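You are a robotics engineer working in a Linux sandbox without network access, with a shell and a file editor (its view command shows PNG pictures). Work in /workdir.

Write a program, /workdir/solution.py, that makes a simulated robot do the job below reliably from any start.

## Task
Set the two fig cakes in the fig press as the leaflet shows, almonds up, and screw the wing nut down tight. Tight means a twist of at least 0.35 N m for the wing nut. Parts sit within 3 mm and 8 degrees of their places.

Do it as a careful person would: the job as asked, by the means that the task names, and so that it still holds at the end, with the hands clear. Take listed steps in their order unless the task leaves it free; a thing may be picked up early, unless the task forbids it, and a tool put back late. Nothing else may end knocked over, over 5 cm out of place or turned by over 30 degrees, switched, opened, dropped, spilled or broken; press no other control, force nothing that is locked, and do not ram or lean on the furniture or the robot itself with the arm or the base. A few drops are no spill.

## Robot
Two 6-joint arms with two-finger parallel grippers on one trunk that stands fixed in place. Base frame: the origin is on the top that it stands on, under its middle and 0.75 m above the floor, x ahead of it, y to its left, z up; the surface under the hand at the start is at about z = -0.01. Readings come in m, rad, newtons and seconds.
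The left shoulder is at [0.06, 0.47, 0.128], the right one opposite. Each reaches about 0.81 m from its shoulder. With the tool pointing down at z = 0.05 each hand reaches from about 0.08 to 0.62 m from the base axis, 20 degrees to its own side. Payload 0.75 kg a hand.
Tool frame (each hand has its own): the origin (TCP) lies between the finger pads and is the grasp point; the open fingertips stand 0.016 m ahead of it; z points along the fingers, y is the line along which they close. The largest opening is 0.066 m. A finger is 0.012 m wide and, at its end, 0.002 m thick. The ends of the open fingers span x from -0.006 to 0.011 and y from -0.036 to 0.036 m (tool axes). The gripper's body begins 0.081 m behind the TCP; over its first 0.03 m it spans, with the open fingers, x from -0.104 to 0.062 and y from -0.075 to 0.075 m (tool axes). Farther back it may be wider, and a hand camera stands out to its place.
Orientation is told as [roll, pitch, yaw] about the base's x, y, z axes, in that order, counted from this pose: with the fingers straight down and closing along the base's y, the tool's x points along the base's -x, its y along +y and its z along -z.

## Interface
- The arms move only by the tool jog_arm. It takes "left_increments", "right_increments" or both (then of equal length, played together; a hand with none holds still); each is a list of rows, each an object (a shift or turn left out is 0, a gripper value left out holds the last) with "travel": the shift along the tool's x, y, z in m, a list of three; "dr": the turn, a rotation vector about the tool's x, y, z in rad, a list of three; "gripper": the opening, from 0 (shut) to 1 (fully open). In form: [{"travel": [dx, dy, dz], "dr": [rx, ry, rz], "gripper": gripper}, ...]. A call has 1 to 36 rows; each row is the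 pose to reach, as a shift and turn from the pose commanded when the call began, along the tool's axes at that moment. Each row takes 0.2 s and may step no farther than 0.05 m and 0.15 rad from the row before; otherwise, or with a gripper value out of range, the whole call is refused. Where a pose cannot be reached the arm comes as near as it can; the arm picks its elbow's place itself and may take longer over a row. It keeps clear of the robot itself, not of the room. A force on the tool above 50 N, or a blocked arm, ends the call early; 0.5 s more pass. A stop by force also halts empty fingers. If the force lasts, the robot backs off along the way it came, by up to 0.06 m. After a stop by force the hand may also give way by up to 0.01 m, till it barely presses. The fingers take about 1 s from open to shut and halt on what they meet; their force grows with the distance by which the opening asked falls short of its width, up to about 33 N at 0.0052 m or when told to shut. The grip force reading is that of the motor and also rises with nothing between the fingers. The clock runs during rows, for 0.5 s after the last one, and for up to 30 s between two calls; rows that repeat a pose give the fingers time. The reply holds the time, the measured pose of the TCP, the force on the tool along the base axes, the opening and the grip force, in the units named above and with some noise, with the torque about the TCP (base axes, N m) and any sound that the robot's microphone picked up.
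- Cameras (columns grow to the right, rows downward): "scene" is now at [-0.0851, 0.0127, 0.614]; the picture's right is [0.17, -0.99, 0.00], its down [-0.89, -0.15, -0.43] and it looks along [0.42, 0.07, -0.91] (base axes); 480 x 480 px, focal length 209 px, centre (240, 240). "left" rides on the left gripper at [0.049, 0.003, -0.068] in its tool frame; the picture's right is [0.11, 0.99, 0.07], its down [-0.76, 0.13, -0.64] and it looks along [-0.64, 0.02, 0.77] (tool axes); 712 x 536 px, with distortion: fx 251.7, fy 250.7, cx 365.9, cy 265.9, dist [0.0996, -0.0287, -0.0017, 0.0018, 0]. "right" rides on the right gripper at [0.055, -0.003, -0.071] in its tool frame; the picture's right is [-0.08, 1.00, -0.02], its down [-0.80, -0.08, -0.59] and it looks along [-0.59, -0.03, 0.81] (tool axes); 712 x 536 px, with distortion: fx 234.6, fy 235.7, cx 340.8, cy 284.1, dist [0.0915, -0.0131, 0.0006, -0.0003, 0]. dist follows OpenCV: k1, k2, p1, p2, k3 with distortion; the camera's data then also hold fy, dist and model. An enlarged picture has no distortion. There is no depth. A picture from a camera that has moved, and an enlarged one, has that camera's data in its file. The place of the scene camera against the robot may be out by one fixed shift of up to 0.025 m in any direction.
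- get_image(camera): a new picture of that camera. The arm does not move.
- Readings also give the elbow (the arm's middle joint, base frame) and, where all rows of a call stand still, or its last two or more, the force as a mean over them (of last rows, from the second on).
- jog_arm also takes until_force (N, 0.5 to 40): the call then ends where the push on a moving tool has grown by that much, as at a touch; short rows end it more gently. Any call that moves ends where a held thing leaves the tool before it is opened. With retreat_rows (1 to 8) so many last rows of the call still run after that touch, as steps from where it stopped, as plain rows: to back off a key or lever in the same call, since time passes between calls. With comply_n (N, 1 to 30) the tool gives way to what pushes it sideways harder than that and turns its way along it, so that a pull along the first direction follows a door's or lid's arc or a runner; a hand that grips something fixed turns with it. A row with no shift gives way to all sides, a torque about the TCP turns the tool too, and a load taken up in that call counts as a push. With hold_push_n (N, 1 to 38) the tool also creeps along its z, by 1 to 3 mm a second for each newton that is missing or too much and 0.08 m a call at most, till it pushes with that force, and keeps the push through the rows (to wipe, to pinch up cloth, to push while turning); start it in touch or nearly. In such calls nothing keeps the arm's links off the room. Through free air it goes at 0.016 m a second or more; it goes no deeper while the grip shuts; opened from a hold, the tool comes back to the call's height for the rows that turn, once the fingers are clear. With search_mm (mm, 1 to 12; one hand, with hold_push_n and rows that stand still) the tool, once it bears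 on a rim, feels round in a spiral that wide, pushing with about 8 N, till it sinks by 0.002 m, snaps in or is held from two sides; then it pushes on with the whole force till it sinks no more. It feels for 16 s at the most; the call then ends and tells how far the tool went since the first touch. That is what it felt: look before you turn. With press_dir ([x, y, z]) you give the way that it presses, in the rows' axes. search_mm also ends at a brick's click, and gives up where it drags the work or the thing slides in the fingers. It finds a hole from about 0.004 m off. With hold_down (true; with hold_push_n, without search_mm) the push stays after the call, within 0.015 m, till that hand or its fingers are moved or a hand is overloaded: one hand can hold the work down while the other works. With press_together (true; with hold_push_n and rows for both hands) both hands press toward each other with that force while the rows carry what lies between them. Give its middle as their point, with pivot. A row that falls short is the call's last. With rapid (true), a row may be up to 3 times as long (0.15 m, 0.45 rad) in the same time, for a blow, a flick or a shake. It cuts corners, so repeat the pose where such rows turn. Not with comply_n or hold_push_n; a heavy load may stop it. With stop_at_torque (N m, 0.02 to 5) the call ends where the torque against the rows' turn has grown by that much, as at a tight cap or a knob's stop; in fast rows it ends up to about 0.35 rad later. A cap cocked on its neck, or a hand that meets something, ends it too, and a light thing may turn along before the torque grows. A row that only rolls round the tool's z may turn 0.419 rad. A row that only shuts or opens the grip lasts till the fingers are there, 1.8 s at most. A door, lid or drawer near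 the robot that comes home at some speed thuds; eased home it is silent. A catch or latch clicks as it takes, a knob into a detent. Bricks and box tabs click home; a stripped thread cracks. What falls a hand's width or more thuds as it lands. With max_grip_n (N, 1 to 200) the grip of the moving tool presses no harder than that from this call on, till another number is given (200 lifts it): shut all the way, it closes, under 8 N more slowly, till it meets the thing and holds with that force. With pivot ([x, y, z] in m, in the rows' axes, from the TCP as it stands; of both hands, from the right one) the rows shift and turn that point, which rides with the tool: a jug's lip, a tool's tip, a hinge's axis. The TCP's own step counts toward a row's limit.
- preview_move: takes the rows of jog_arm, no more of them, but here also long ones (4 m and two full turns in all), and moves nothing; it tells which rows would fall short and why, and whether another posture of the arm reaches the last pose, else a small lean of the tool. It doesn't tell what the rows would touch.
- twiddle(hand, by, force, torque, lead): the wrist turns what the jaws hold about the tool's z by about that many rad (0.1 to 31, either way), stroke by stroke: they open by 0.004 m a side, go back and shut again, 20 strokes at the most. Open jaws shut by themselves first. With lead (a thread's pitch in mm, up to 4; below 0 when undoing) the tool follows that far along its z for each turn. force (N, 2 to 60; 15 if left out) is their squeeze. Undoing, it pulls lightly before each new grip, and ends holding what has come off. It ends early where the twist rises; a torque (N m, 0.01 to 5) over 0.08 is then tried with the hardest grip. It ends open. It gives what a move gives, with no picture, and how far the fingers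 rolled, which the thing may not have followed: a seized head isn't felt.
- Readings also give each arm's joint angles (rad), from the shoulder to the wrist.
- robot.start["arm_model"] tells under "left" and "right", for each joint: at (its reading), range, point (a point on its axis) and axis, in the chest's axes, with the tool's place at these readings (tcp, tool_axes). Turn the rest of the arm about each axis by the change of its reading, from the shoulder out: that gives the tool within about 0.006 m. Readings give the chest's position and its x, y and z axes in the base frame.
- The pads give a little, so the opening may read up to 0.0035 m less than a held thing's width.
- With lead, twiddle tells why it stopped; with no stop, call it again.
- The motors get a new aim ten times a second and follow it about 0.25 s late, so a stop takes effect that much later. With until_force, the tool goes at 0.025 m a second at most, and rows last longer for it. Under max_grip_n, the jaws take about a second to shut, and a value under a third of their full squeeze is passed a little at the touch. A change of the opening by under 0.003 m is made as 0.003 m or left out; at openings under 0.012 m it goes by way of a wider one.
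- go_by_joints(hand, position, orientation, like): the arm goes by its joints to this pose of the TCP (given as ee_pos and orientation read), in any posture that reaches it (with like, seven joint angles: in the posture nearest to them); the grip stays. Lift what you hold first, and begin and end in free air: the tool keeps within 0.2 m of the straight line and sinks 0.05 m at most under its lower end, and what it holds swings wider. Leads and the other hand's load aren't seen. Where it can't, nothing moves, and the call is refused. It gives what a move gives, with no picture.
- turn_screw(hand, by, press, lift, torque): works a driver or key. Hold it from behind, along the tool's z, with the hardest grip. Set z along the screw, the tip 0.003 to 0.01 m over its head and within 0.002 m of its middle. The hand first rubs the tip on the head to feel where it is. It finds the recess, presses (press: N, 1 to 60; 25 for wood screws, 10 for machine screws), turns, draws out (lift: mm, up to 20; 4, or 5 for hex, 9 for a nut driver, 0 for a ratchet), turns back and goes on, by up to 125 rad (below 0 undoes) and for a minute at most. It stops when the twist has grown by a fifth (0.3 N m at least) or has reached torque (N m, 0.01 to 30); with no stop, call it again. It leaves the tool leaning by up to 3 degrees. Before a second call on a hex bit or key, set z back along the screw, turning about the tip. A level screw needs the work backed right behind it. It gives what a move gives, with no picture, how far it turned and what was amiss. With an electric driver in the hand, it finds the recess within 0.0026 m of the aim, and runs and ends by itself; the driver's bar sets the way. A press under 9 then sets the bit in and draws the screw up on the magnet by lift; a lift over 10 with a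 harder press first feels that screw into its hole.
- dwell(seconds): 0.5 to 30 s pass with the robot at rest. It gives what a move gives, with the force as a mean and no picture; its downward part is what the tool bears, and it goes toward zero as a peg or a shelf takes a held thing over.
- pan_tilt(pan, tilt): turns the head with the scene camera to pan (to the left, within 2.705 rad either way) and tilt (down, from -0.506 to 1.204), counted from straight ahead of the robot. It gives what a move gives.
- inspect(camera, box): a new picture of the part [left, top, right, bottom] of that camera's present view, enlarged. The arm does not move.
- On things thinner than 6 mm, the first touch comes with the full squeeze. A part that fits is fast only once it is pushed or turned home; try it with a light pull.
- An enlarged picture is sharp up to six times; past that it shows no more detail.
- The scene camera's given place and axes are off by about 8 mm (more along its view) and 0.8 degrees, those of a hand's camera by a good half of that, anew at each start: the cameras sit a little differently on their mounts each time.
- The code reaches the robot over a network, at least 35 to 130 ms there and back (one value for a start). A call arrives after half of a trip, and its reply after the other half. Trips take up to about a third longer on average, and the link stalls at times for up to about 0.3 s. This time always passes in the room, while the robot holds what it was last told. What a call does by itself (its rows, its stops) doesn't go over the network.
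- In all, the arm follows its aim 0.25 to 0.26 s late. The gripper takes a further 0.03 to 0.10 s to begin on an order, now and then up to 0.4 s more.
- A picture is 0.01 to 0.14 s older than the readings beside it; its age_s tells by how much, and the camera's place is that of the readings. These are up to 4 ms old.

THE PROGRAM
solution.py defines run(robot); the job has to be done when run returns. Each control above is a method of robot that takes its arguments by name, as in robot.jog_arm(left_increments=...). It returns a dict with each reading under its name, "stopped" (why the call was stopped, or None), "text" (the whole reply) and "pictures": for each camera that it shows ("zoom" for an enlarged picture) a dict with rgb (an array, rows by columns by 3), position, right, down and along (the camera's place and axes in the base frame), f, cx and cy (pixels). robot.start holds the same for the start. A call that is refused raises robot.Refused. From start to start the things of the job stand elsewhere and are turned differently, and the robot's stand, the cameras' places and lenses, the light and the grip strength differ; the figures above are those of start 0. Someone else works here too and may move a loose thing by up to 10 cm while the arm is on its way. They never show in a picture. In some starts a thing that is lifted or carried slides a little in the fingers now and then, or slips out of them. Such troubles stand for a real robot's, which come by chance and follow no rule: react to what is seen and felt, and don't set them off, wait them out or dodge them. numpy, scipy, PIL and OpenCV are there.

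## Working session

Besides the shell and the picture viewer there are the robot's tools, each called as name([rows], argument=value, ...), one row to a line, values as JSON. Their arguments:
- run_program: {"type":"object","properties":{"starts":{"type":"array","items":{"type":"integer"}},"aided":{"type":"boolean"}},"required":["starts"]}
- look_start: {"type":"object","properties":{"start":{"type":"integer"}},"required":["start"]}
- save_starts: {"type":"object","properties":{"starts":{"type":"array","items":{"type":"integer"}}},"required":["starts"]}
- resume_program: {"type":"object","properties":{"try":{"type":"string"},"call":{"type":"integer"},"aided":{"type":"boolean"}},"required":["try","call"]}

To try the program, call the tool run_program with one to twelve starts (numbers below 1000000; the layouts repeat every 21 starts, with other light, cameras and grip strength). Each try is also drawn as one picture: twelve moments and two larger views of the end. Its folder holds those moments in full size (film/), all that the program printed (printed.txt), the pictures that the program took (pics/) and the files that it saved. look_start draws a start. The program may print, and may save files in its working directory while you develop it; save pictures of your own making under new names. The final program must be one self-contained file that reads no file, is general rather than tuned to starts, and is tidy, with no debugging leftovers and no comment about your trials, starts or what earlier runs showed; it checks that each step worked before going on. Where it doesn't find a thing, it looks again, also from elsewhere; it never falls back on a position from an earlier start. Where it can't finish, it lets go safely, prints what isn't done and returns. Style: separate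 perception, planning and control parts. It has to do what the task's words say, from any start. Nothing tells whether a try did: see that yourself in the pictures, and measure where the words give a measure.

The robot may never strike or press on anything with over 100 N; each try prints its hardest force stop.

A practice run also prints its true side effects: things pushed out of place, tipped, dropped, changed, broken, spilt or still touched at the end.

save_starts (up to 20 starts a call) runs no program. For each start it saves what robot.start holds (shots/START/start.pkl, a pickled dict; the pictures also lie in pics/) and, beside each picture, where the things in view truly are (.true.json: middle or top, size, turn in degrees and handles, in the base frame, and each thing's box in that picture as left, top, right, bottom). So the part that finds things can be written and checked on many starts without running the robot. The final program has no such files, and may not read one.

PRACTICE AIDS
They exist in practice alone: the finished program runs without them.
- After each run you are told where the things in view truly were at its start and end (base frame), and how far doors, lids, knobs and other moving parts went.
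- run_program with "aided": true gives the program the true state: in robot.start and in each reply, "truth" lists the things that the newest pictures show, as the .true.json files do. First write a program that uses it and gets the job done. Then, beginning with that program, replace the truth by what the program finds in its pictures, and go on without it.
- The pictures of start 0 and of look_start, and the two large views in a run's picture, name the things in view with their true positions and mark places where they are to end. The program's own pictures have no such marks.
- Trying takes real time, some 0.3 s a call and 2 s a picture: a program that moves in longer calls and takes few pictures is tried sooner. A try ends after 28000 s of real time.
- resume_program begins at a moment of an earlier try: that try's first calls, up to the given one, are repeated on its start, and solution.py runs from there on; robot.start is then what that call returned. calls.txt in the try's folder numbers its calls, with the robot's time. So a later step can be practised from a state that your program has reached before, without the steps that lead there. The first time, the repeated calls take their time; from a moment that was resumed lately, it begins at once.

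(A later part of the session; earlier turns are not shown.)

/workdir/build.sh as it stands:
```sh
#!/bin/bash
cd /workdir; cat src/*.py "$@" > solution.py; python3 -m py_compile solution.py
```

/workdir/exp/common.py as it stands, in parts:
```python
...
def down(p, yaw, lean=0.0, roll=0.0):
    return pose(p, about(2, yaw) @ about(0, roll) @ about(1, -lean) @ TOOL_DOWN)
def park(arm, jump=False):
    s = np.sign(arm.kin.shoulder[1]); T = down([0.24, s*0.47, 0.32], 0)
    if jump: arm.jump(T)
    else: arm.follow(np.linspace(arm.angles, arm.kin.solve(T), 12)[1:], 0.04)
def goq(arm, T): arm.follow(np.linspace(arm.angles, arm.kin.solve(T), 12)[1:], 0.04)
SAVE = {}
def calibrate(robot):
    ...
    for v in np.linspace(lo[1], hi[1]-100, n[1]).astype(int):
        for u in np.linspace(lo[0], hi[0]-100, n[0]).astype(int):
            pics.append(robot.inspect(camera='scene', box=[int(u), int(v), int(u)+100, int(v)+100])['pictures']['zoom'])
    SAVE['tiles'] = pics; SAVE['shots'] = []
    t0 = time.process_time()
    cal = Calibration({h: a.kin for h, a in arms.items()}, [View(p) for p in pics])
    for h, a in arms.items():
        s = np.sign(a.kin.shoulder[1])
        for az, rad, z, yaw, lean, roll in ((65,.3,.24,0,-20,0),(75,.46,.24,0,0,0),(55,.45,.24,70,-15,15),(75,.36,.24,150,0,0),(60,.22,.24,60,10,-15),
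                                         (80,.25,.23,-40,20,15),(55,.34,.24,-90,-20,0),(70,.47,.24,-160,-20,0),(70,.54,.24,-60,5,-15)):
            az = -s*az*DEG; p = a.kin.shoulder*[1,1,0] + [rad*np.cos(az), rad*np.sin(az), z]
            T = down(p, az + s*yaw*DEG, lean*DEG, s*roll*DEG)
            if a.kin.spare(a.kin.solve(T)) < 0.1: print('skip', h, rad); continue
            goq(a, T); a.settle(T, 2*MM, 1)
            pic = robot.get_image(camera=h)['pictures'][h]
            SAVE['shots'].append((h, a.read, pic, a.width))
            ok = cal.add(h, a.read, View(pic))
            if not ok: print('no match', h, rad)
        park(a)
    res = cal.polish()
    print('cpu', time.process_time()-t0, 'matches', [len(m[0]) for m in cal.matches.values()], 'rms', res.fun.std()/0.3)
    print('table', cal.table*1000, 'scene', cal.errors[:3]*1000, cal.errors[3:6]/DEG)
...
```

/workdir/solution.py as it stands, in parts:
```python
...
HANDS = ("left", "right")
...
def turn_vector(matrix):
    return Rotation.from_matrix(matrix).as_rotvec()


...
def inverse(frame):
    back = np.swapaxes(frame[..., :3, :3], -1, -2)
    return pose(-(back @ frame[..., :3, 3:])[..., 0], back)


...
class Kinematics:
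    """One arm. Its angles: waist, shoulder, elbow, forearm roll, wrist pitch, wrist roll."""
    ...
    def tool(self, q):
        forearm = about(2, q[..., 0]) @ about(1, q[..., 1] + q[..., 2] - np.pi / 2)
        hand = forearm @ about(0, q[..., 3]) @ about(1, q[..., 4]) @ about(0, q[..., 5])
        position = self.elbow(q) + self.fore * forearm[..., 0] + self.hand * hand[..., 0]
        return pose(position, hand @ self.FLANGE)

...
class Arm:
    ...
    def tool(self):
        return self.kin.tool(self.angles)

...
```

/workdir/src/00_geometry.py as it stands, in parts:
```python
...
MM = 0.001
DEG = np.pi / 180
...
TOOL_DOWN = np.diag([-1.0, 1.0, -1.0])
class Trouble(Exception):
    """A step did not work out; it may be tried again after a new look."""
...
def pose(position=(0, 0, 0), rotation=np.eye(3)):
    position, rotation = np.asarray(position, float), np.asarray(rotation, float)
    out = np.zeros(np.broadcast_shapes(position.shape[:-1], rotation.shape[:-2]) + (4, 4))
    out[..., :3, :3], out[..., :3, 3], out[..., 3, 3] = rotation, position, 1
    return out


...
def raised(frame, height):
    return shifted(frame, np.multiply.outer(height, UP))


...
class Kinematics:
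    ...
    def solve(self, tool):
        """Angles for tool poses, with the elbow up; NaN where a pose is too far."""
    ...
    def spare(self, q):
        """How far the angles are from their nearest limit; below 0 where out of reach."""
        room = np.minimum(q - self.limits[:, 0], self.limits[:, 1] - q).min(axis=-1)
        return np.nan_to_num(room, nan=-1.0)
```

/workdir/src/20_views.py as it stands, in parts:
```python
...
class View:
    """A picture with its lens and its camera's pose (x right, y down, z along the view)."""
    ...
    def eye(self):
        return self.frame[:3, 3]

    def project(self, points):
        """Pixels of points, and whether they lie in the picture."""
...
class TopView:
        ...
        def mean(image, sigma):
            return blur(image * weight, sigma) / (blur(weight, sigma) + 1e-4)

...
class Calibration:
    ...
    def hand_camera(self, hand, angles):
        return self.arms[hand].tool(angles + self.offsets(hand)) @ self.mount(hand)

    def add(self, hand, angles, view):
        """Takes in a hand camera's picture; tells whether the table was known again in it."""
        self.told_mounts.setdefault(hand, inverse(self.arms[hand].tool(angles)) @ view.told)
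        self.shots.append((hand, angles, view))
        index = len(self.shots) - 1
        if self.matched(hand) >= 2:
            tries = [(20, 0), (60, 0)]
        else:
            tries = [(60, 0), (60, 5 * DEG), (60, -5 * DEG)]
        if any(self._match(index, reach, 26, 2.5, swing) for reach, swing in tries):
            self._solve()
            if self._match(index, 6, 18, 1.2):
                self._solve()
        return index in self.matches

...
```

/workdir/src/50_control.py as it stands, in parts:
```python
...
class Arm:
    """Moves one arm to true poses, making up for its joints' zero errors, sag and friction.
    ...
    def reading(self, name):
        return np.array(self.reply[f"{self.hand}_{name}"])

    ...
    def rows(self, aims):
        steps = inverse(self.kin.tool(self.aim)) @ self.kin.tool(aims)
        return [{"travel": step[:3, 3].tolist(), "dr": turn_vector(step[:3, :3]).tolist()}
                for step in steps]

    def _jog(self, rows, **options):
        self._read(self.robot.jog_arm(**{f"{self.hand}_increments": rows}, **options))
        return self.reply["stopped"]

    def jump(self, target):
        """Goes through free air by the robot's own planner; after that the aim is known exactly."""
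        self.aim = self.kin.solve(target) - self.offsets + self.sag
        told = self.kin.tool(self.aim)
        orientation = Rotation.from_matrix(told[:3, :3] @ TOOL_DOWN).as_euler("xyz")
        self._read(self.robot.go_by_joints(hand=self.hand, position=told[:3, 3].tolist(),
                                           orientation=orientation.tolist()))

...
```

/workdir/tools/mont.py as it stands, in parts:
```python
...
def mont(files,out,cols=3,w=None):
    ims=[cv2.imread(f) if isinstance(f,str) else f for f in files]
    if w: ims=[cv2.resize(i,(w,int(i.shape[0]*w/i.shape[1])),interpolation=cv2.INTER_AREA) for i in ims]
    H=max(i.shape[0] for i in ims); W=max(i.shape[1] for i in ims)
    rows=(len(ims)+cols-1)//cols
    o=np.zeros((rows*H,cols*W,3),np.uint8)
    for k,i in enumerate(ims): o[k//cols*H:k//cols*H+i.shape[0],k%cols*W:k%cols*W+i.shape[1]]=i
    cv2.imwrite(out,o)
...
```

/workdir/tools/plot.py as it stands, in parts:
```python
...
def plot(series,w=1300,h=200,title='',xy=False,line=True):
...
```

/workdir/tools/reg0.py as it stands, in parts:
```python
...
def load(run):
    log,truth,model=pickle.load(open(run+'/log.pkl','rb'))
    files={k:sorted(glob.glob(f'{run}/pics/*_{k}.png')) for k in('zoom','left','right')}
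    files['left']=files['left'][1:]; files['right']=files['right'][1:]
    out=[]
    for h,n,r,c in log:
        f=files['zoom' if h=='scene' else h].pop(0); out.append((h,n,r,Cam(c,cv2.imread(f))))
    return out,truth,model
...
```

View /workdir/pics/a.png

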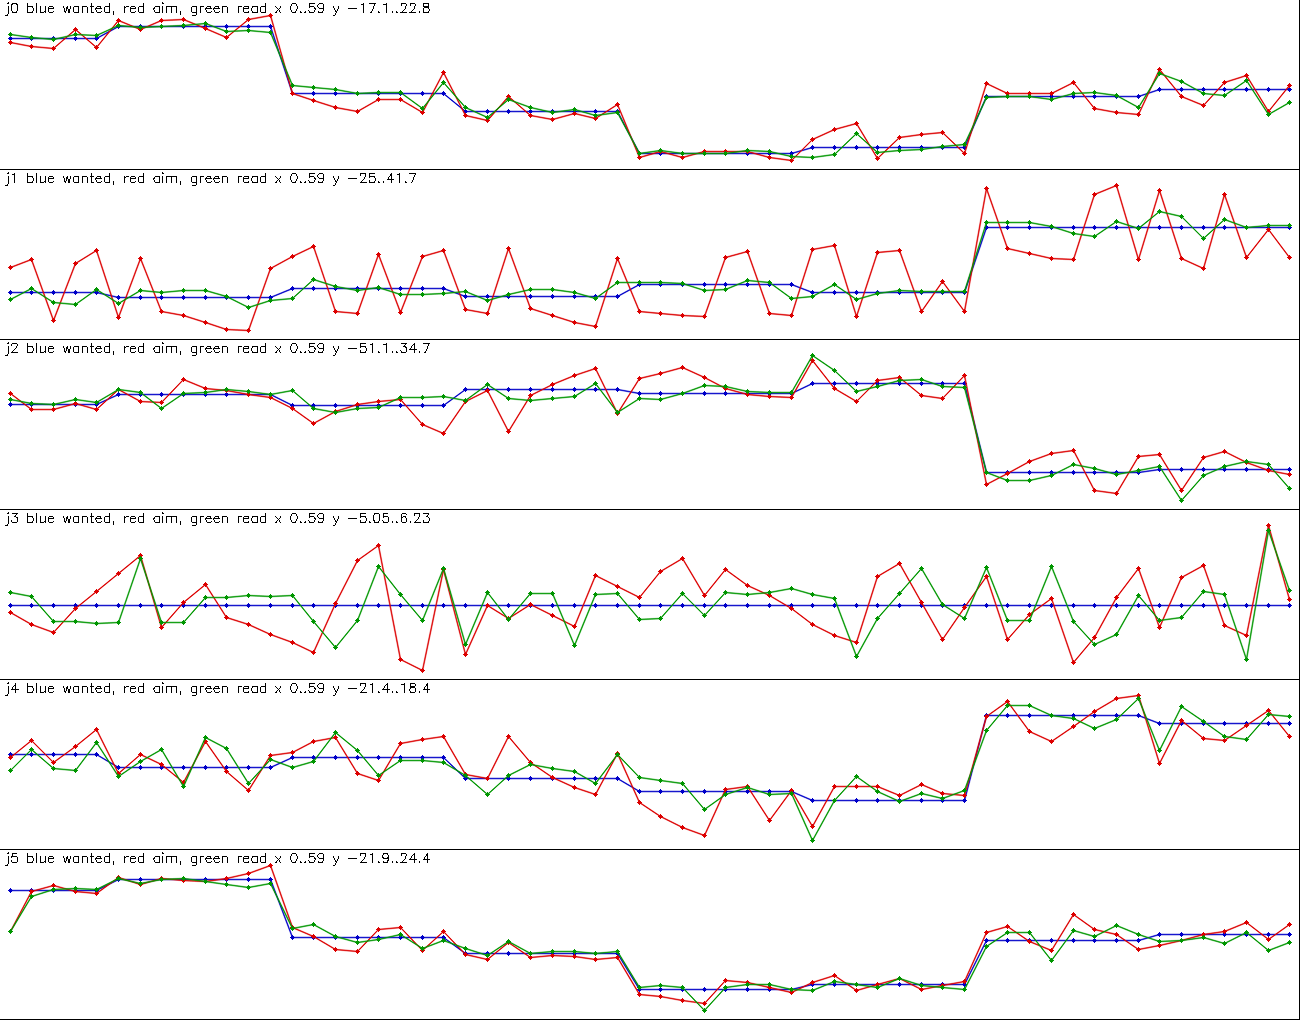

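```bash
cd /workdir && cat > exp/e2.py <<'E'
def run(robot):
    a = Arm(robot, 'left'); b = Arm(robot, 'right'); park(b, True)
    a.jump(down([0.22, 0.05, 0.24], -1.2)); out = []
    def go(aim, tag, n=1, hold=0):
        aims = list(np.linspace(a.aim, aim, n+1)[1:]) + [aim]*hold
        a._jog(a.rows(np.array(aims))); a.aim = aim
        out.append((tag, aim, a.read, a.reading('joint angles'), a.reading('force'), a.reading('wrist_torque'), a.reading('elbow')))
    q0 = a.aim.copy()
    go(q0-0.04, 'pre', 4); go(q0, 'pre', 6)
    for k in range(30): go(a.aim+0.0004, 'up')
    for k in range(50): go(a.aim-0.0004*np.array([1,2,1.5,1,1,1]), 'down')
    for k in range(6): go(a.aim+0, 'hold', 1, 5)
    rng = np.random.default_rng(0)
    for n in (2, 5, 12):
        for k in range(15):
            q = q0+rng.normal(size=6)*0.003
            go(q-0.04*np.array([.4,1,.7,.4,.4,.4]), 'back', 2); go(q, f'app{n}', n)
    pickle.dump(out, open('save.pkl', 'wb'))
E
./build.sh exp/common.py exp/e2.py
```

```text
(no output)
```

run_program(starts=[8], aided=true)

```text
start 8: the program ran to its end; ended at 202 s after 180 calls; force stops 0; side effects: none; picture: runs/008_start8/film.png
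truly, at the start (base frame, m): press base middle [0.217, 0.069, 0.072], turned -95.0 degrees; steel mould middle [0.101, 0.306, 0.016], turned -55.0 degrees; fig cake middle [0.164, -0.14, 0.016], turned 153.0 degrees; wooden follower middle [0.173, 0.332, 0.015], turned -91.0 degrees; steel mould middle [0.313, -0.149, 0.016], turned -77.0 degrees; fig cake middle [0.164, -0.231, 0.016], turned 48.0 degrees; wooden follower middle [0.3, -0.24, 0.015], turned -49.0 degrees; press bar middle [0.391, -0.117, 0.002], turned -102.0 degrees; press spring middle [0.319, 0.421, 0.015], turned 88.0 degrees; brass washer middle [0.325, 0.346, 0.014], turned 85.0 degrees; wing nut middle [0.355, 0.281, 0.013], turned 94.0 degrees; leaflet middle [0.517, 0.387, 0.129], turned -100.0 degrees; peg board middle [0.325, 0.346, 0.005], turned -81.0 degrees; fig board middle [0.153, -0.185, -0.002], turned -87.0 degrees
truly, at the end (base frame, m): press base middle [0.217, 0.069, 0.072], turned -95.0 degrees; steel mould middle [0.101, 0.306, 0.016], turned -55.0 degrees; fig cake middle [0.164, -0.14, 0.016], turned 153.0 degrees; wooden follower middle [0.173, 0.332, 0.015], turned -91.0 degrees; steel mould middle [0.313, -0.149, 0.016], turned -77.0 degrees; fig cake middle [0.164, -0.231, 0.016], turned 48.0 degrees; wooden follower middle [0.3, -0.24, 0.015], turned -49.0 degrees; press bar middle [0.391, -0.117, 0.002], turned -102.0 degrees; press spring middle [0.319, 0.421, 0.015], turned 88.0 degrees; brass washer middle [0.325, 0.346, 0.014], turned 85.0 degrees; wing nut middle [0.355, 0.281, 0.013], turned 94.0 degrees; fig board middle [0.153, -0.185, -0.002], turned -87.0 degrees; peg board middle [0.325, 0.346, 0.005], turned -81.0 degrees
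```

```bash
cd /workdir && python3 - <<'E'
import pickle,numpy as np,cv2,glob
from tools.plot import plot
np.set_printoptions(precision=2, suppress=True, linewidth=200)
A=pickle.load(open(sorted(glob.glob('runs/*_start8'))[-1]+'/save.pkl','rb'))
L=[l for l in A if l[0] in('up','down','hold')]
a=np.array([l[1] for l in L]);r=np.array([l[2] for l in L]);m=r.mean(0)
ims=[plot([(a-m)[:,j]*1000,(r-m)[:,j]*1000],w=900,h=170,title=f'j{j} blue aim, red read') for j in range(6)]
im2=[]
for j in range(6):
    S=[]
    for n in (2,5,12):
        L=[l for l in A if l[0]==f'app{n}']; a=np.array([l[1] for l in L]);r=np.array([l[2] for l in L])
        S.append(((a-m)[:,j]*1000,(r-m)[:,j]*1000))
        if j==0: print(n,(a-r).mean(0)*1000,(a-r).std(0)*1000)
    im2.append(plot(S,w=400,h=170,xy=True,line=False))
cv2.imwrite('pics/a.png',np.hstack([np.vstack(ims),np.vstack(im2)]))
E
```

```text
2 [ 6.1  -9.6   2.45  0.02  2.12  5.39] [2.06 3.38 5.54 2.51 3.08 2.39]
5 [ 4.62 -7.25 -3.34  1.64  4.56  2.65] [1.48 2.35 3.16 2.78 1.95 2.11]
12 [ 4.88 -9.02 -3.22  1.56  5.21  3.2 ] [1.15 2.91 3.73 2.22 3.06 1.74]
```

View /workdir/pics/a.png

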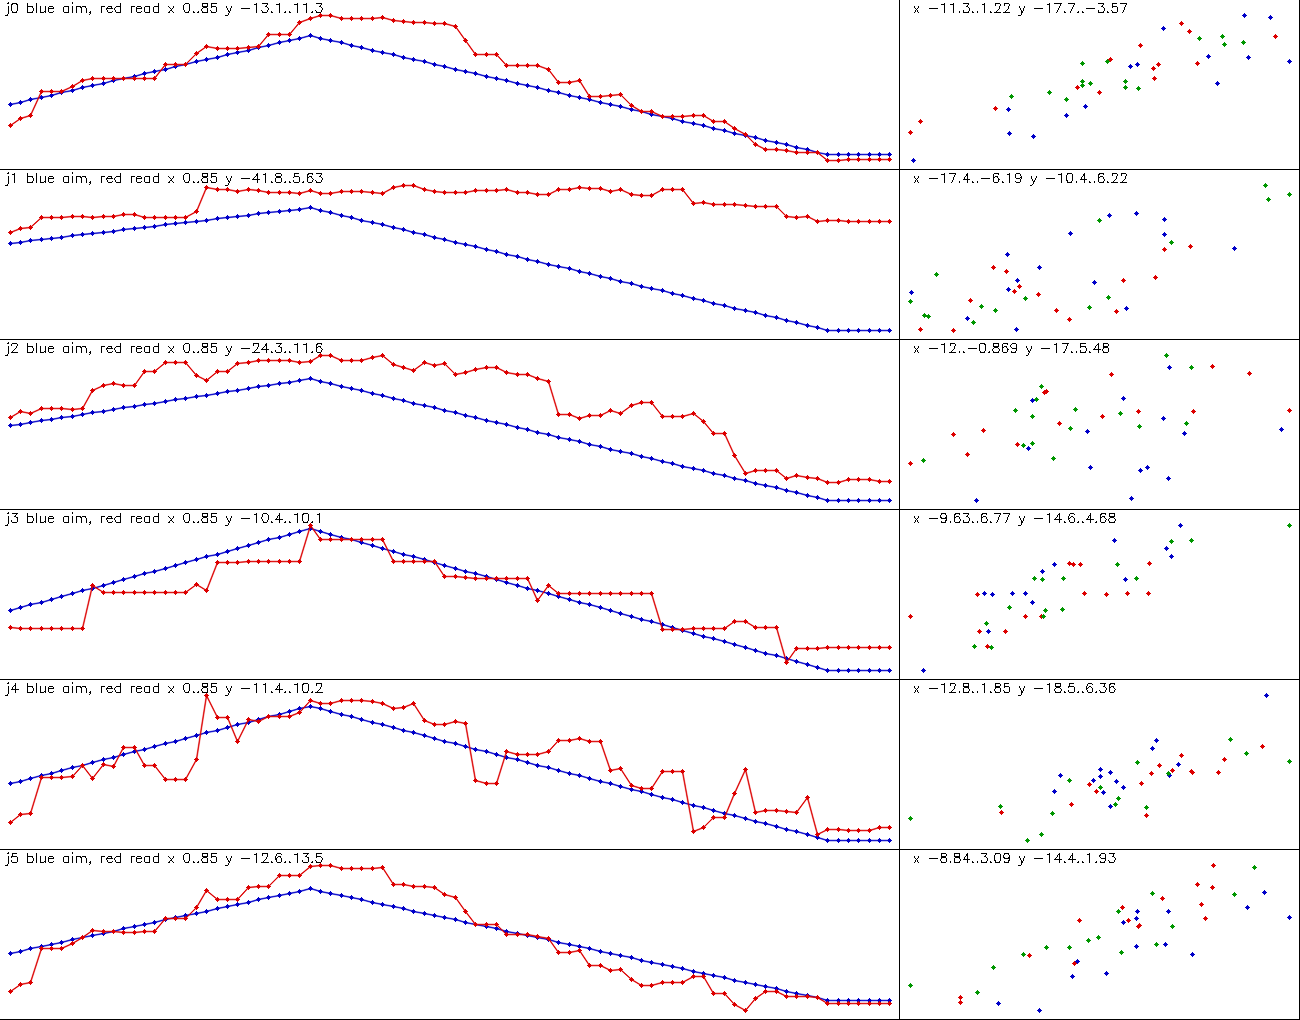

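```bash
cd /workdir && python3 - <<'E'
import pickle,numpy as np,cv2,glob
from tools.plot import plot
from solution import *
s=pickle.load(open('shots/8/start.pkl','rb')); k=Kinematics(s['arm_model']['left'],s['chest position'])
A=pickle.load(open(sorted(glob.glob('runs/*_start8'))[-1]+'/save.pkl','rb'))
L=[l for l in A if l[0] in('up','down','hold')]
a=np.array([l[1] for l in L]);r=np.array([l[2] for l in L]);m=r.mean(0)
J=np.array([l[3] for l in L])[:,[0,1,3,4,5,6]]*[-1,1,1,-1,1,-1]; J-=J.mean(0)
ims=[plot([(a-m)[:,j]*1000,(r-m)[:,j]*1000,J[:,j]*1000],w=650,h=170,title=f'j{j} blue aim, red read, green raw') for j in range(6)]
T0=inverse(k.tool(m))
def c(q): T=T0@k.tool(q); return np.c_[T[:,:3,3],turn_vector(T[:,:3,:3])]*1000
im2=[plot([c(a)[:,j],c(r)[:,j]],w=650,h=170,title=f'tool {j}') for j in range(6)]
cv2.imwrite('pics/a.png',np.hstack([np.vstack(ims),np.vstack(im2)]))
for n in (2,5,12):
    L=[l for l in A if l[0]==f'app{n}']; a=np.array([l[1] for l in L]);r=np.array([l[2] for l in L]); print((c(a)-c(r)).std(0))
E
```

```text
[0.75 0.63 0.68 2.49 1.4  2.58]
[0.56 0.48 0.66 2.77 2.26 1.62]
[0.44 0.43 0.88 2.18 3.82 1.49]
```

View /workdir/pics/a.png

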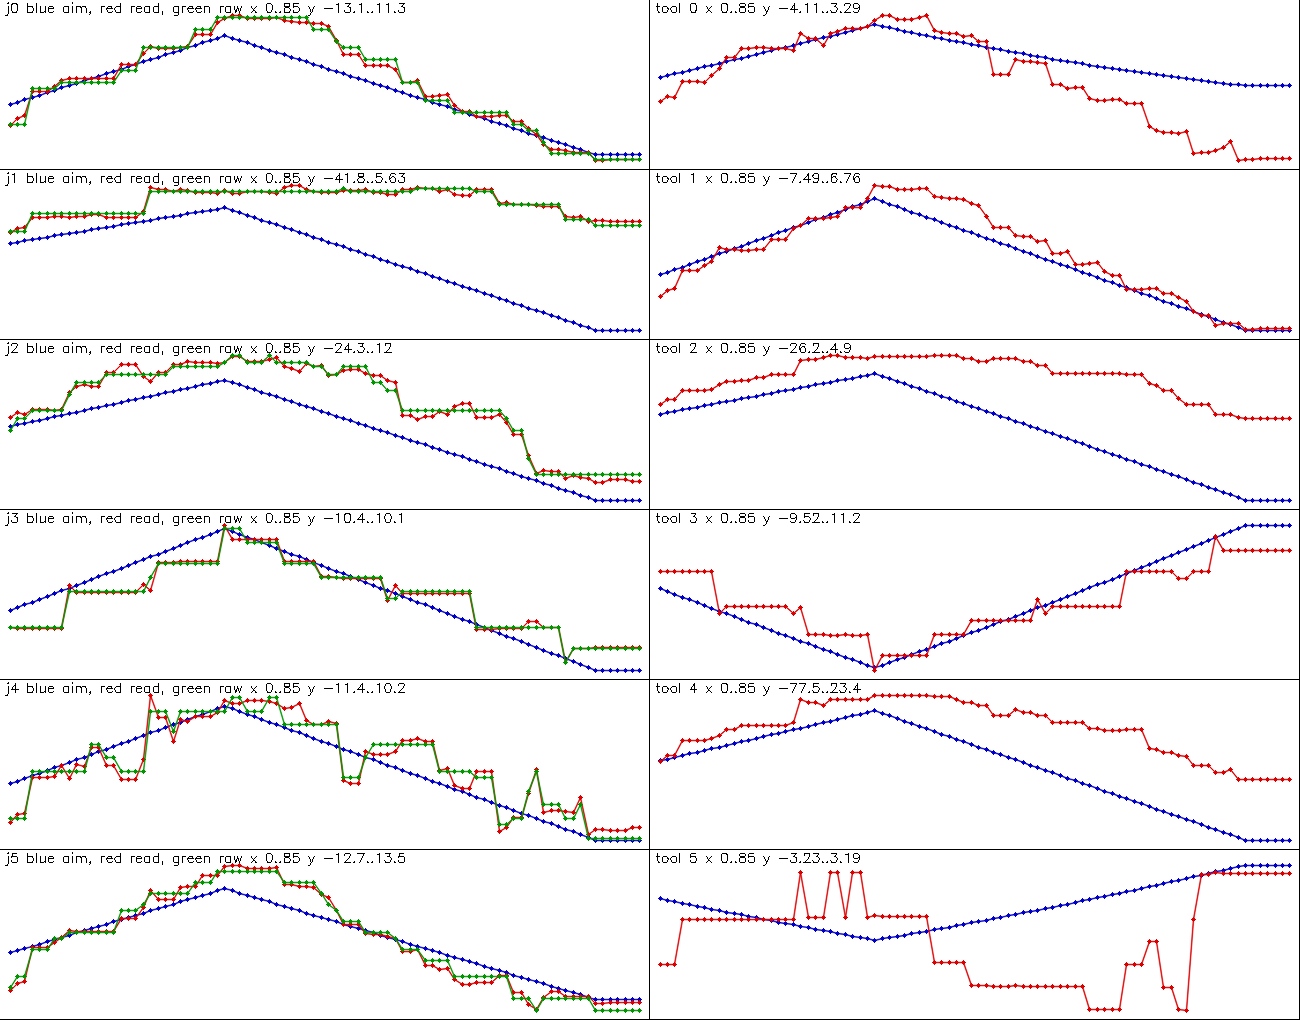

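```bash
cd /workdir && cat > exp/e2.py <<'E'
def run(robot):
    a = Arm(robot, 'left'); b = Arm(robot, 'right'); park(b, True)
    T0 = down([0.1, 0.02, 0.2], -1.45)
    a.jump(raised(T0,0.04)); out = []
    def go(aim, tag, n=1, hold=0, wig=0):
        aims = list(np.linspace(a.aim, aim, n+1)[1:]) + [aim]*hold
        if wig: aims = aims[:-1] + [aim+[0,0,0,0,0,wig], aim]
        a._jog(a.rows(np.array(aims))); a.aim = aim
        out.append((tag, aim, a.read, a.reading('joint angles'), a.reading('force'), a.reading('wrist_torque'), a.reading('elbow')))
    for wig in (0, 0.03):
        for k in range(50): go(a.aim+0.0005*np.array([0,0,0,1,1,0])*(1 if k<25 else -1), 'ramp', wig=wig)
    for T0 in (T0, down([0.3, 0.2, 0.1], -0.85)):
      for wig, step, n in ((0,1.5,1),(0.03,1.5,1),(0,3,2),(0,3,6)):
        go(a.kin.solve(raised(T0,0.06)), 'up', 14); go(a.kin.solve(raised(T0,0.03)), 'up', 4); goal = a.tool[:3,3].copy()
        for k in range(16):
            e = goal - a.tool[:3,3]
            Jw = (a.kin.tool(a.read+1e-4*np.eye(6)[3:5])[:,:2,3]-a.tool[:2,3]).T/1e-4
            q = a.kin.solve(raised(a.kin.tool(a.aim), -step*MM)); q[3:5] += 0.7*np.linalg.solve(Jw, e[:2])
            go(q, 'desc', n, wig=wig); out[-1] += (goal,)
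    pickle.dump(out, open('save.pkl', 'wb'))
E
./build.sh exp/common.py exp/e2.py
```

```text
(no output)
```

run_program(starts=[8], aided=true)

```text
start 8: the program ran to its end; ended at 266 s after 246 calls; force stops 0; side effects: none; picture: runs/009_start8/film.png
truly, at the start (base frame, m): press base middle [0.217, 0.069, 0.072], turned -95.0 degrees; steel mould middle [0.101, 0.306, 0.016], turned -55.0 degrees; fig cake middle [0.164, -0.14, 0.016], turned 153.0 degrees; wooden follower middle [0.173, 0.332, 0.015], turned -91.0 degrees; steel mould middle [0.313, -0.149, 0.016], turned -77.0 degrees; fig cake middle [0.164, -0.231, 0.016], turned 48.0 degrees; wooden follower middle [0.3, -0.24, 0.015], turned -49.0 degrees; press bar middle [0.391, -0.117, 0.002], turned -102.0 degrees; press spring middle [0.319, 0.421, 0.015], turned 88.0 degrees; brass washer middle [0.325, 0.346, 0.014], turned 85.0 degrees; wing nut middle [0.355, 0.281, 0.013], turned 94.0 degrees; leaflet middle [0.517, 0.387, 0.129], turned -100.0 degrees; peg board middle [0.325, 0.346, 0.005], turned -81.0 degrees; fig board middle [0.153, -0.185, -0.002], turned -87.0 degrees
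truly, at the end (base frame, m): press base middle [0.218, 0.069, 0.072], turned -95.0 degrees; steel mould middle [0.101, 0.306, 0.016], turned -55.0 degrees; fig cake middle [0.164, -0.14, 0.016], turned 153.0 degrees; wooden follower middle [0.173, 0.332, 0.015], turned -91.0 degrees; steel mould middle [0.313, -0.149, 0.016], turned -77.0 degrees; fig cake middle [0.164, -0.231, 0.016], turned 48.0 degrees; wooden follower middle [0.3, -0.24, 0.015], turned -49.0 degrees; press bar middle [0.391, -0.117, 0.002], turned -102.0 degrees; press spring middle [0.319, 0.421, 0.015], turned 88.0 degrees; brass washer middle [0.325, 0.346, 0.014], turned 85.0 degrees; wing nut middle [0.355, 0.281, 0.013], turned 94.0 degrees; peg board middle [0.325, 0.346, 0.005], turned -81.0 degrees; leaflet middle [0.517, 0.387, 0.129], turned -100.0 degrees; fig board middle [0.153, -0.185, -0.002], turned -87.0 degrees
```

```bash
cd /workdir && python3 - <<'E'
import pickle,numpy as np,cv2,glob
from tools.plot import plot
from solution import *
s=pickle.load(open('shots/8/start.pkl','rb')); k=Kinematics(s['arm_model']['left'],s['chest position'])
A=pickle.load(open(sorted(glob.glob('runs/*_start8'))[-1]+'/save.pkl','rb'))
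L=[l for l in A if l[0] in('ramp',)]
a=np.array([l[1] for l in L]);r=np.array([l[2] for l in L]);m=r.mean(0)
T0=inverse(k.tool(m))
def c(q): T=T0@k.tool(q); v=np.c_[T[:,:3,3],turn_vector(T[:,:3,:3])]*1000; return v-v.mean(0)
ims=[plot([c(a)[:,j],c(r)[:,j]],h=170,title=f'tool {j}') for j in range(3)]
L=[l for l in A if l[0]=='desc']; T=k.tool(np.array([l[2] for l in L])); e=np.einsum('ni,nij->nj',(T[:,:3,3]-np.array([l[-1] for l in L]))*[1,1,0],T[:,:3,:3])*1000
ims+=[plot([e[:,j],e[:,j]*0],h=170,title=f'desc {j}') for j in range(2)]+[plot([np.clip(np.diff(T[:,2,3])*1000,-8,1)],h=170)]
print(np.sqrt((e[:,:2].reshape(8,16,2)**2).mean(1)))
cv2.imwrite('pics/a.png',np.vstack(ims))
E
```

```text
[[0.4  0.21]
 [0.43 0.35]
 [0.45 0.21]
 [0.39 0.11]
 [0.47 0.32]
 [0.43 0.56]
 [0.41 0.21]
 [0.44 0.21]]
```

View /workdir/pics/a.png

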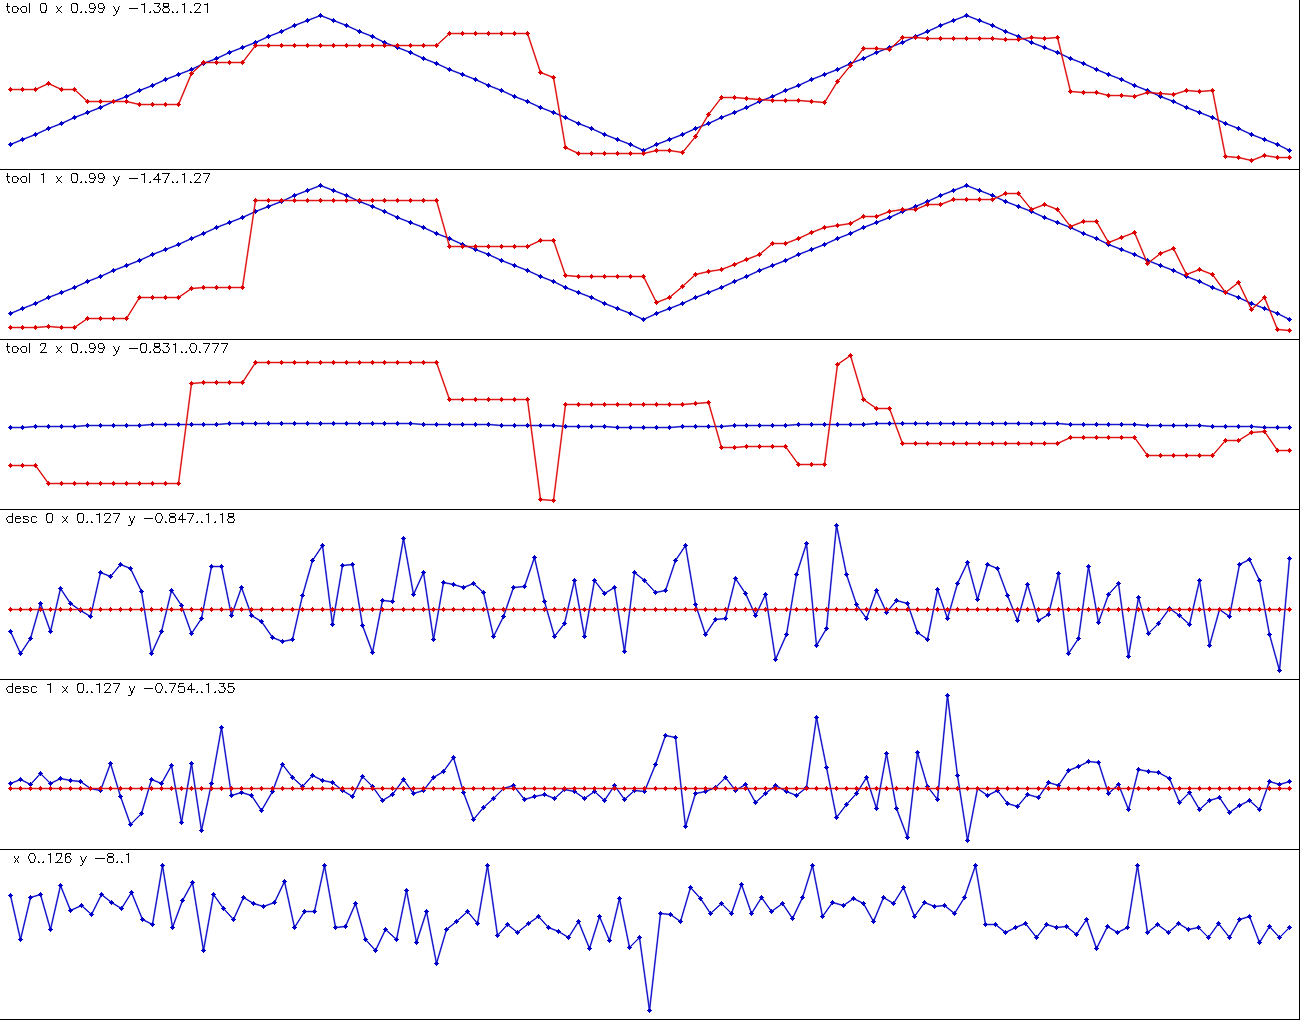

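```bash
cd /workdir && python3 - <<'E'
import pickle,numpy as np,cv2,glob
from solution import *
from tools.mont import mont
ims=[]
for st in (8,9,10):
  S=pickle.load(open(f'runs/007_start{st}/save.pkl','rb'))
  for h in HANDS:
    k=Kinematics(S['start']['arm_model'][h],S['start']['chest position'])
    L=[l for l in S['log'] if l[0]==h]
    b,w,a,r,way=[np.array([l[i] for l in L]) for i in range(1,6)]
    T=k.tool(r); rad=np.linalg.norm(T[:,:2,3]-0.15*T[:,:2,2]-k.shoulder[:2],axis=1)
    out=[]
    for j in range(6):
        m=(r-b)[:,j]*way[:,j]>0.006; s=way[m,j]; y=(a-r)[m,j]*1000
        X=np.c_[rad[m],s*rad[m],s] if j==1 else np.c_[s*0+1,s]
        c=np.linalg.lstsq(X,y,rcond=None)[0]; out.append(f'{c.round(1)}~{(y-X@c).std():.1f}')
    print(st,h,*out)
    if st!=10: ims+= [p['rgb'][...,::-1] for p in S['f'+h][:2]]
  print({k:v for k,v in S['fleft'][1].items() if k!='rgb'}, S['fleft'][1]['rgb'].shape,{k:v for k,v in S['fleft'][0].items() if k!='rgb'})
mont(ims,'pics/a.png',4,400)
E
```

```text
8 left [1.2 2.6]~2.1 [-38.   23.7   1.3]~3.5 [-8.7  5.5]~6.2 [-0.6 -0.2]~1.2 [-0.   2.4]~3.7 [1.1 1.9]~3.6
8 right [-0.   1.4]~2.5 [-40.4  32.   -1.4]~2.9 [-6.7  5.2]~5.1 [0.8 1.1]~3.4 [-0.1  2.1]~3.7 [-0.5  0.7]~3.7
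{'position': array([0.18, 0.47, 0.39]), 'right': array([-0.08,  1.  , -0.02]), 'down': array([0.83, 0.08, 0.56]), 'along': array([ 0.56,  0.03, -0.83]), 'f': 456.6, 'cx': 395.0, 'cy': 271.5, 'age_s': 0.044} (539, 712, 3) {'position': array([0.18, 0.47, 0.39]), 'right': array([-0.08,  1.  , -0.02]), 'down': array([0.83, 0.08, 0.56]), 'along': array([ 0.56,  0.03, -0.83]), 'f': 220.1, 'cx': 377.4, 'cy': 268.8, 'fy': 220.7, 'dist': array([ 0.09, -0.01,  0.  , -0.  ,  0.  ]), 'model': 'radial', 'age_s': 0.018}
9 left [-0.2  1.3]~3.2 [-36.6  31.4  -2.2]~3.1 [-12.4   3.5]~5.4 [2.1 2.1]~3.2 [2.7 1.8]~4.1 [0.2 1.5]~2.9
9 right [-0.8  2.3]~1.8 [-33.9  25.6  -0.6]~3.7 [-12.5   5.3]~5.8 [0.1 1. ]~2.7 [3.  0.7]~3.8 [-0.   1.4]~3.4
{'position': array([0.18, 0.46, 0.39]), 'right': array([-0.07,  1.  , -0.01]), 'down': array([0.85, 0.07, 0.51]), 'along': array([ 0.51,  0.03, -0.86]), 'f': 591.9, 'cx': 369.1, 'cy': 269.1, 'age_s': 0.036} (539, 712, 3) {'position': array([0.18, 0.46, 0.39]), 'right': array([-0.07,  1.  , -0.01]), 'down': array([0.85, 0.07, 0.51]), 'along': array([ 0.51,  0.03, -0.86]), 'f': 290.1, 'cx': 362.6, 'cy': 267.8, 'fy': 289.5, 'dist': array([ 0.09, -0.04,  0.  ,  0.  ,  0.  ]), 'model': 'radial', 'age_s': 0.042}
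10 left [2.1 4.4]~3.5 [-38.   24.3   1.5]~2.9 [-9.4  6.5]~4.9 [-0.7 -0. ]~2.0 [1.4 1.4]~3.8 [0.6 2.6]~3.7
10 right [0.  0.8]~2.2 [-37.7  31.4  -1.8]~2.4 [-9.6  6.8]~5.1 [-0.4  1.2]~2.5 [-0.6  1.6]~3.4 [-0.1  3.2]~2.8
{'position': array([0.19, 0.46, 0.39]), 'right': array([-0.03,  1.  ,  0.02]), 'down': array([0.78, 0.01, 0.63]), 'along': array([ 0.63,  0.03, -0.78]), 'f': 464.6, 'cx': 356.1, 'cy': 276.2, 'age_s': 0.125} (539, 712, 3) {'position': array([0.19, 0.46, 0.39]), 'right': array([-0.03,  1.  ,  0.02]), 'down': array([0.78, 0.01, 0.63]), 'along': array([ 0.63,  0.03, -0.78]), 'f': 223.1, 'cx': 356.8, 'cy': 271.7, 'fy': 224.1, 'dist': array([ 0.1 , -0.02, -0.  , -0.  ,  0.  ]), 'model': 'radial', 'age_s': 0.112}
```

View /workdir/pics/a.png

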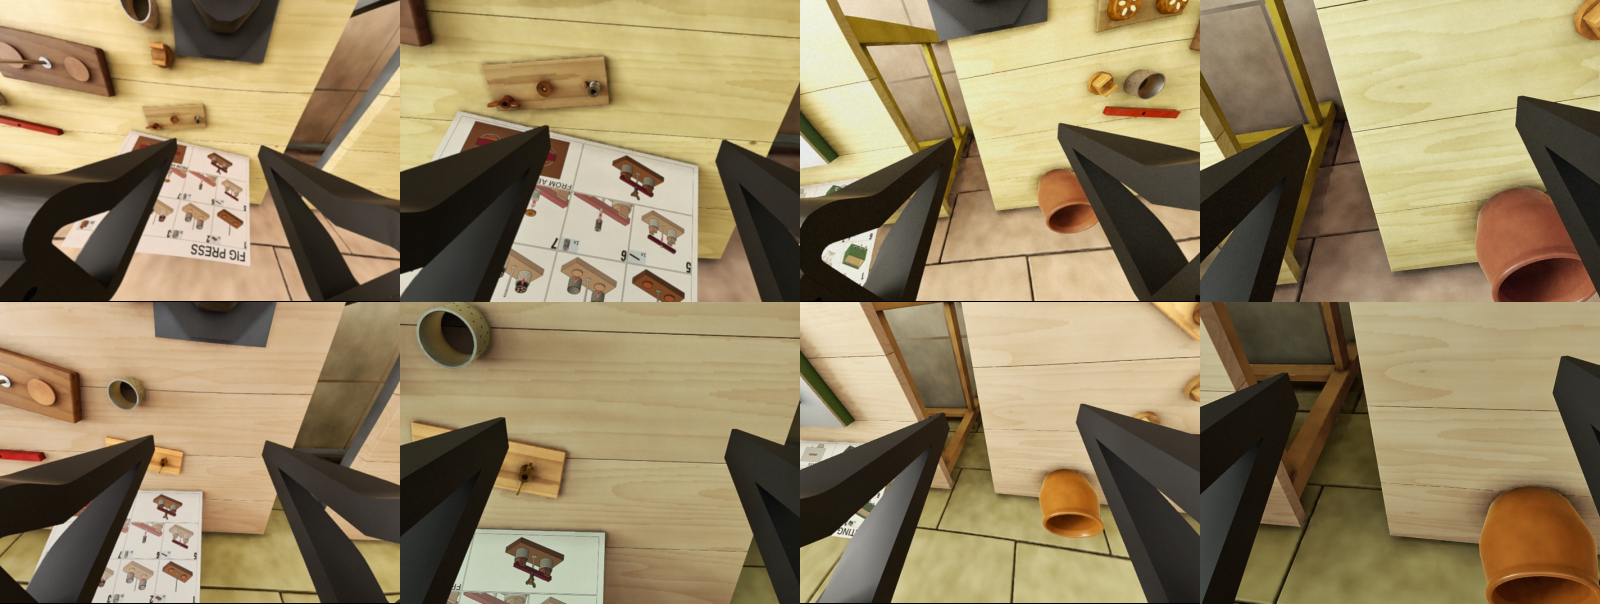

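```bash
cd /workdir && cat > src/50_control.py <<'E'
# ======================================================================================
# Control
# ======================================================================================

class Arm:
    """Moves one arm to true poses, making up for its joints' zero errors, sag and friction.

    Each joint is aimed past its wanted angle by its sag and, in the way that it moves, its
    friction. What error the readings still show is trimmed out: in height by the whole arm,
    sideways by the wrist alone, whose joints stick least.
    """

    OPENING = 0.066
    MOST_ROWS = 36

    def __init__(self, robot, hand):
        self.robot, self.hand = robot, hand
        self.kin = Kinematics(robot.start["arm_model"][hand], robot.start["chest position"])
        self.offsets = np.zeros(6)
        self._read(robot.start)
        self._start_afresh()
        self.aim = self.read.copy()

    def _read(self, reply):
        self.reply = reply
        rotation = Rotation.from_euler("xyz", self.reading("orientation")).as_matrix() @ TOOL_DOWN
        self.read = self.kin.solve(pose(self.reading("ee_pos"), rotation))

    def _start_afresh(self):
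        self.wanted = self.read.copy()
        self.way = np.zeros(6)
        self.wrist_trim = np.zeros(6)
        self.height_trim = 0.0
        self.aim = self._aim_for(self.wanted)

    def reading(self, name):
        return np.array(self.reply[f"{self.hand}_{name}"])

    @property
    def angles(self):
        return self.read + self.offsets

    @property
    def tool(self):
        return self.kin.tool(self.angles)

    @property
    def goal(self):
        """The true pose that the tool was last sent to."""
        return self.kin.tool(self.wanted + self.offsets)

    @property
    def width(self):
        return float(self.reading("grip_width"))

    def _aim_for(self, wanted):
        self.way = np.clip(self.way + (wanted - self.wanted) / 0.002, -1, 1)
        self.wanted = wanted
        tool = self.kin.tool(wanted)
        lever = np.linalg.norm((tool[:3, 3] - 0.15 * tool[:3, 2] - self.kin.shoulder)[:2])
        sag = np.array([0, -38 * lever, -10, 0, 0, 0]) * 1e-3
        friction = np.array([2, 26 * lever, 5, 0.5, 1.5, 1.5]) * 1e-3
        trimmed = self.kin.solve(raised(tool, self.height_trim))
        trimmed = wanted if np.isnan(trimmed).any() else trimmed
        return trimmed + sag + self.way * friction + self.wrist_trim

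    def _jog(self, rows, **options):
        self._read(self.robot.jog_arm(**{f"{self.hand}_increments": rows}, **options))
        return self.reply["stopped"]

    def _play(self, path, **options):
        begin = inverse(self.kin.tool(self.aim))
        aims = np.array([self._aim_for(wanted) for wanted in path])
        stopped = self._jog([{"travel": step[:3, 3].tolist(), "dr": turn_vector(step[:3, :3]).tolist()}
                             for step in begin @ self.kin.tool(aims)], **options)
        self.aim = aims[-1]
        if stopped:
            self._start_afresh()
            raise Trouble(f"the {self.hand} arm was stopped: {stopped}")

    def jump(self, target):
        """Goes through free air by the robot's own planner; after that the aim is known exactly."""
        self._start_afresh()
        self.aim = self._aim_for(self.kin.solve(target) - self.offsets)
        told = self.kin.tool(self.aim)
        orientation = Rotation.from_matrix(told[:3, :3] @ TOOL_DOWN).as_euler("xyz")
        self._read(self.robot.go_by_joints(hand=self.hand, position=told[:3, 3].tolist(),
                                           orientation=orientation.tolist()))

    def follow(self, path, pace=0.03):
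        """Goes along a list of true joint angles, easing in and out; pace is the longest row."""
        path = np.vstack([self.wanted, path - self.offsets])
        tools = self.kin.tool(path)
        steps = inverse(tools[:-1]) @ tools[1:]
        effort = np.maximum(np.linalg.norm(steps[:, :3, 3], axis=1) / pace,
                            np.linalg.norm(turn_vector(steps[:, :3, :3]), axis=1) / 0.1)
        along = np.concatenate([[0], np.cumsum(effort + 1e-9)])
        calls = int(along[-1] // (self.MOST_ROWS - 4)) + 1
        for begin, end in itertools.pairwise(np.linspace(0, along[-1], calls + 1)):
            count = int(np.ceil(end - begin + min(2, end - begin)))
            speed = np.minimum(np.minimum(np.arange(count), np.arange(count)[::-1]) + 1, 3)
            marks = begin + (end - begin) * np.cumsum(speed) / speed.sum()
            self._play(np.stack([np.interp(marks, along, column) for column in path.T], axis=1))

    def slide(self, target, pace=0.012):
        """Goes straight to a true pose."""
        step = inverse(self.goal) @ target
        shares = np.linspace(0, 1, 13)[1:, None]
        turns = Rotation.from_rotvec(shares * turn_vector(step[:3, :3])).as_matrix()
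        path = self.kin.solve(self.goal @ pose(shares * step[:3, 3], turns))
        if self.kin.spare(path - self.offsets).min() < 0:
            raise Trouble(f"the {self.hand} arm does not reach")
        self.follow(path, pace)

    def miss(self):
        return self.goal[:3, 3] - self.tool[:3, 3]

    def trim(self, sideways=0.7, upward=0.7):
        """Takes a share of the present miss into the aim of the moves to come."""
        miss = self.miss()
        swings = (self.kin.tool(self.angles + 1e-4 * np.eye(6)[3:5])[:, :2, 3] - self.tool[:2, 3]) / 1e-4
        self.wrist_trim[3:5] += sideways * np.linalg.solve(swings.T, miss[:2])
        self.wrist_trim = np.clip(self.wrist_trim, -0.025, 0.025)
        self.height_trim = np.clip(self.height_trim + upward * miss[2], -12 * MM, 12 * MM)

    def settle(self, target, within=0.5 * MM, tries=5):
        """Goes to a true pose in free air and trims until the readings agree with it."""
        for _ in range(tries):
            self.slide(target)
            if np.linalg.norm(self.miss() * (1, 1, 0.6)) < within:
                break
            self.trim()

    def open_to(self, width):
        self._jog([{"gripper": float(np.clip(width / self.OPENING, 0, 1))}] * 2)

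    def grip(self, force):
        self._jog([{"gripper": 0.0}] * 4, max_grip_n=force)


E
python3 - <<'E'
import re
s=open('/workdir/src/20_views.py').read()
s=s.replace('''    def add(self, hand, angles, view):
        """Takes in a hand camera's picture; tells whether the table was known again in it."""
        self.told_mounts.setdefault(hand, inverse(self.arms[hand].tool(angles)) @ view.told)
        self.shots.append((hand, angles, view))''','''    def angles_at(self, hand, view):
        """The read joint angles at a picture; its camera's axes are finer than the readings."""
        return self.arms[hand].solve(view.told @ inverse(self.told_mounts[hand]))

    def add(self, hand, angles, view):
        """Takes in a hand camera's picture; tells whether the table was known again in it."""
        self.told_mounts.setdefault(hand, inverse(self.arms[hand].tool(angles)) @ view.told)
        self.shots.append((hand, self.angles_at(hand, view), view))''')
open('/workdir/src/20_views.py','w').write(s)
s=open('/workdir/exp/common.py').read()
s=s.replace("goq(a, T); a.settle(T, 2*MM, 1)","goq(a, T); robot.dwell(seconds=0.5)").replace("(55,.45,.24,70,-15,15)","(55,.42,.24,70,-10,-10)").replace("(70,.54,.24,-60,5,-15)","(70,.5,.24,-60,5,15)")
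open('/workdir/exp/common.py','w').write(s)
E
cat > exp/e3.py <<'E'
def run(robot):
    import sys; sys.stdout = open('out.txt','w')
    try:
        arms, cal, whole = calibrate(robot); SAVE['views'] = V = []
        def shot(h, tag, P, r):
            a = arms[h]; robot.dwell(seconds=0.5)
            v = View(robot.start['pictures'][h], cal.hand_camera(h, a.read))
            px, _ = v.project(P + r*np.array([[1,0,0],[-1,0,0],[0,1,0],[0,-1,0]])@v.frame[:3,:3].T)
            c = px.mean(0); s = max(np.abs(px-c).max(), 45); box = np.clip(np.r_[c-[s*1.33,s], c+[s*1.33,s]], 0, [712,536,712,536])
            pic = robot.inspect(camera=h, box=[int(b) for b in box])['pictures']['zoom']
            V.append((tag, h, pic, cal.hand_camera(h, cal.angles_at(h, View(pic))), {k: (x.tool, x.width) for k, x in arms.items()}))
        done = set()
        for i, t in enumerate(SAVE['truth']):
            if t['name'] in done or t['name'] in ('leaflet','stoneware crock'): continue
            if t['name']=='wooden follower' and 'f' not in done: done.add('f'); continue
            done.add(t['name']); P = np.array(t['centre']); h = 'left' if P[1] > 0 else 'right'; a = arms[h]
            d = P - a.kin.shoulder; az = np.arctan2(d[1], d[0]); big = t['size'][0] > 0.1
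            for yaw, back in ((0,0.0),(-100,0.0),(100,0.0),(0,-0.05),(30,0.03)):
                y = az+yaw*DEG; z = 0.21 if t['name']=='press base' else (0.11 if big else 0.07)
                T = down([P[0]-back*np.cos(y), P[1]-back*np.sin(y), z], y)
                if a.kin.spare(a.kin.solve(T)) < 0.1: print('skip', t['name']); continue
                if a.tool[2,3] > 0.3:
                    rr = min(np.hypot(*d[:2]), 0.45); goq(a, down(a.kin.shoulder*[1,1,0]+[rr*np.cos(az), rr*np.sin(az), 0.26], az))
                goq(a, T); shot(h, i, P, np.linalg.norm(t['size'])*0.55)
            goq(a, down(a.kin.shoulder*[1,1,0]+[rr*np.cos(az), rr*np.sin(az), 0.26], az)); park(a)
        L, R = arms['left'], arms['right']
        goq(R, down([0.2,-0.12,0.28], 1.5, 50*DEG))
        for w in (0.066, 0.02):
            for yaw in (0, 90, 165, -45):
                goq(L, down([0.21,0.1,0.3], -1.57+yaw*DEG)); L.open_to(w)
                shot('right', 'grip', L.tool[:3,3]+[0,0,0.07], 0.14); shot('right', 'tip', L.tool[:3,3]+[0,0,0.03], 0.07)
            shot('left', 'own', L.tool[:3,3], 0.05)
    finally:
        pickle.dump(SAVE, open('save.pkl', 'wb')); sys.stdout.flush()
E
./build.sh exp/common.py exp/e3.py
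```

```text
(no output)
```

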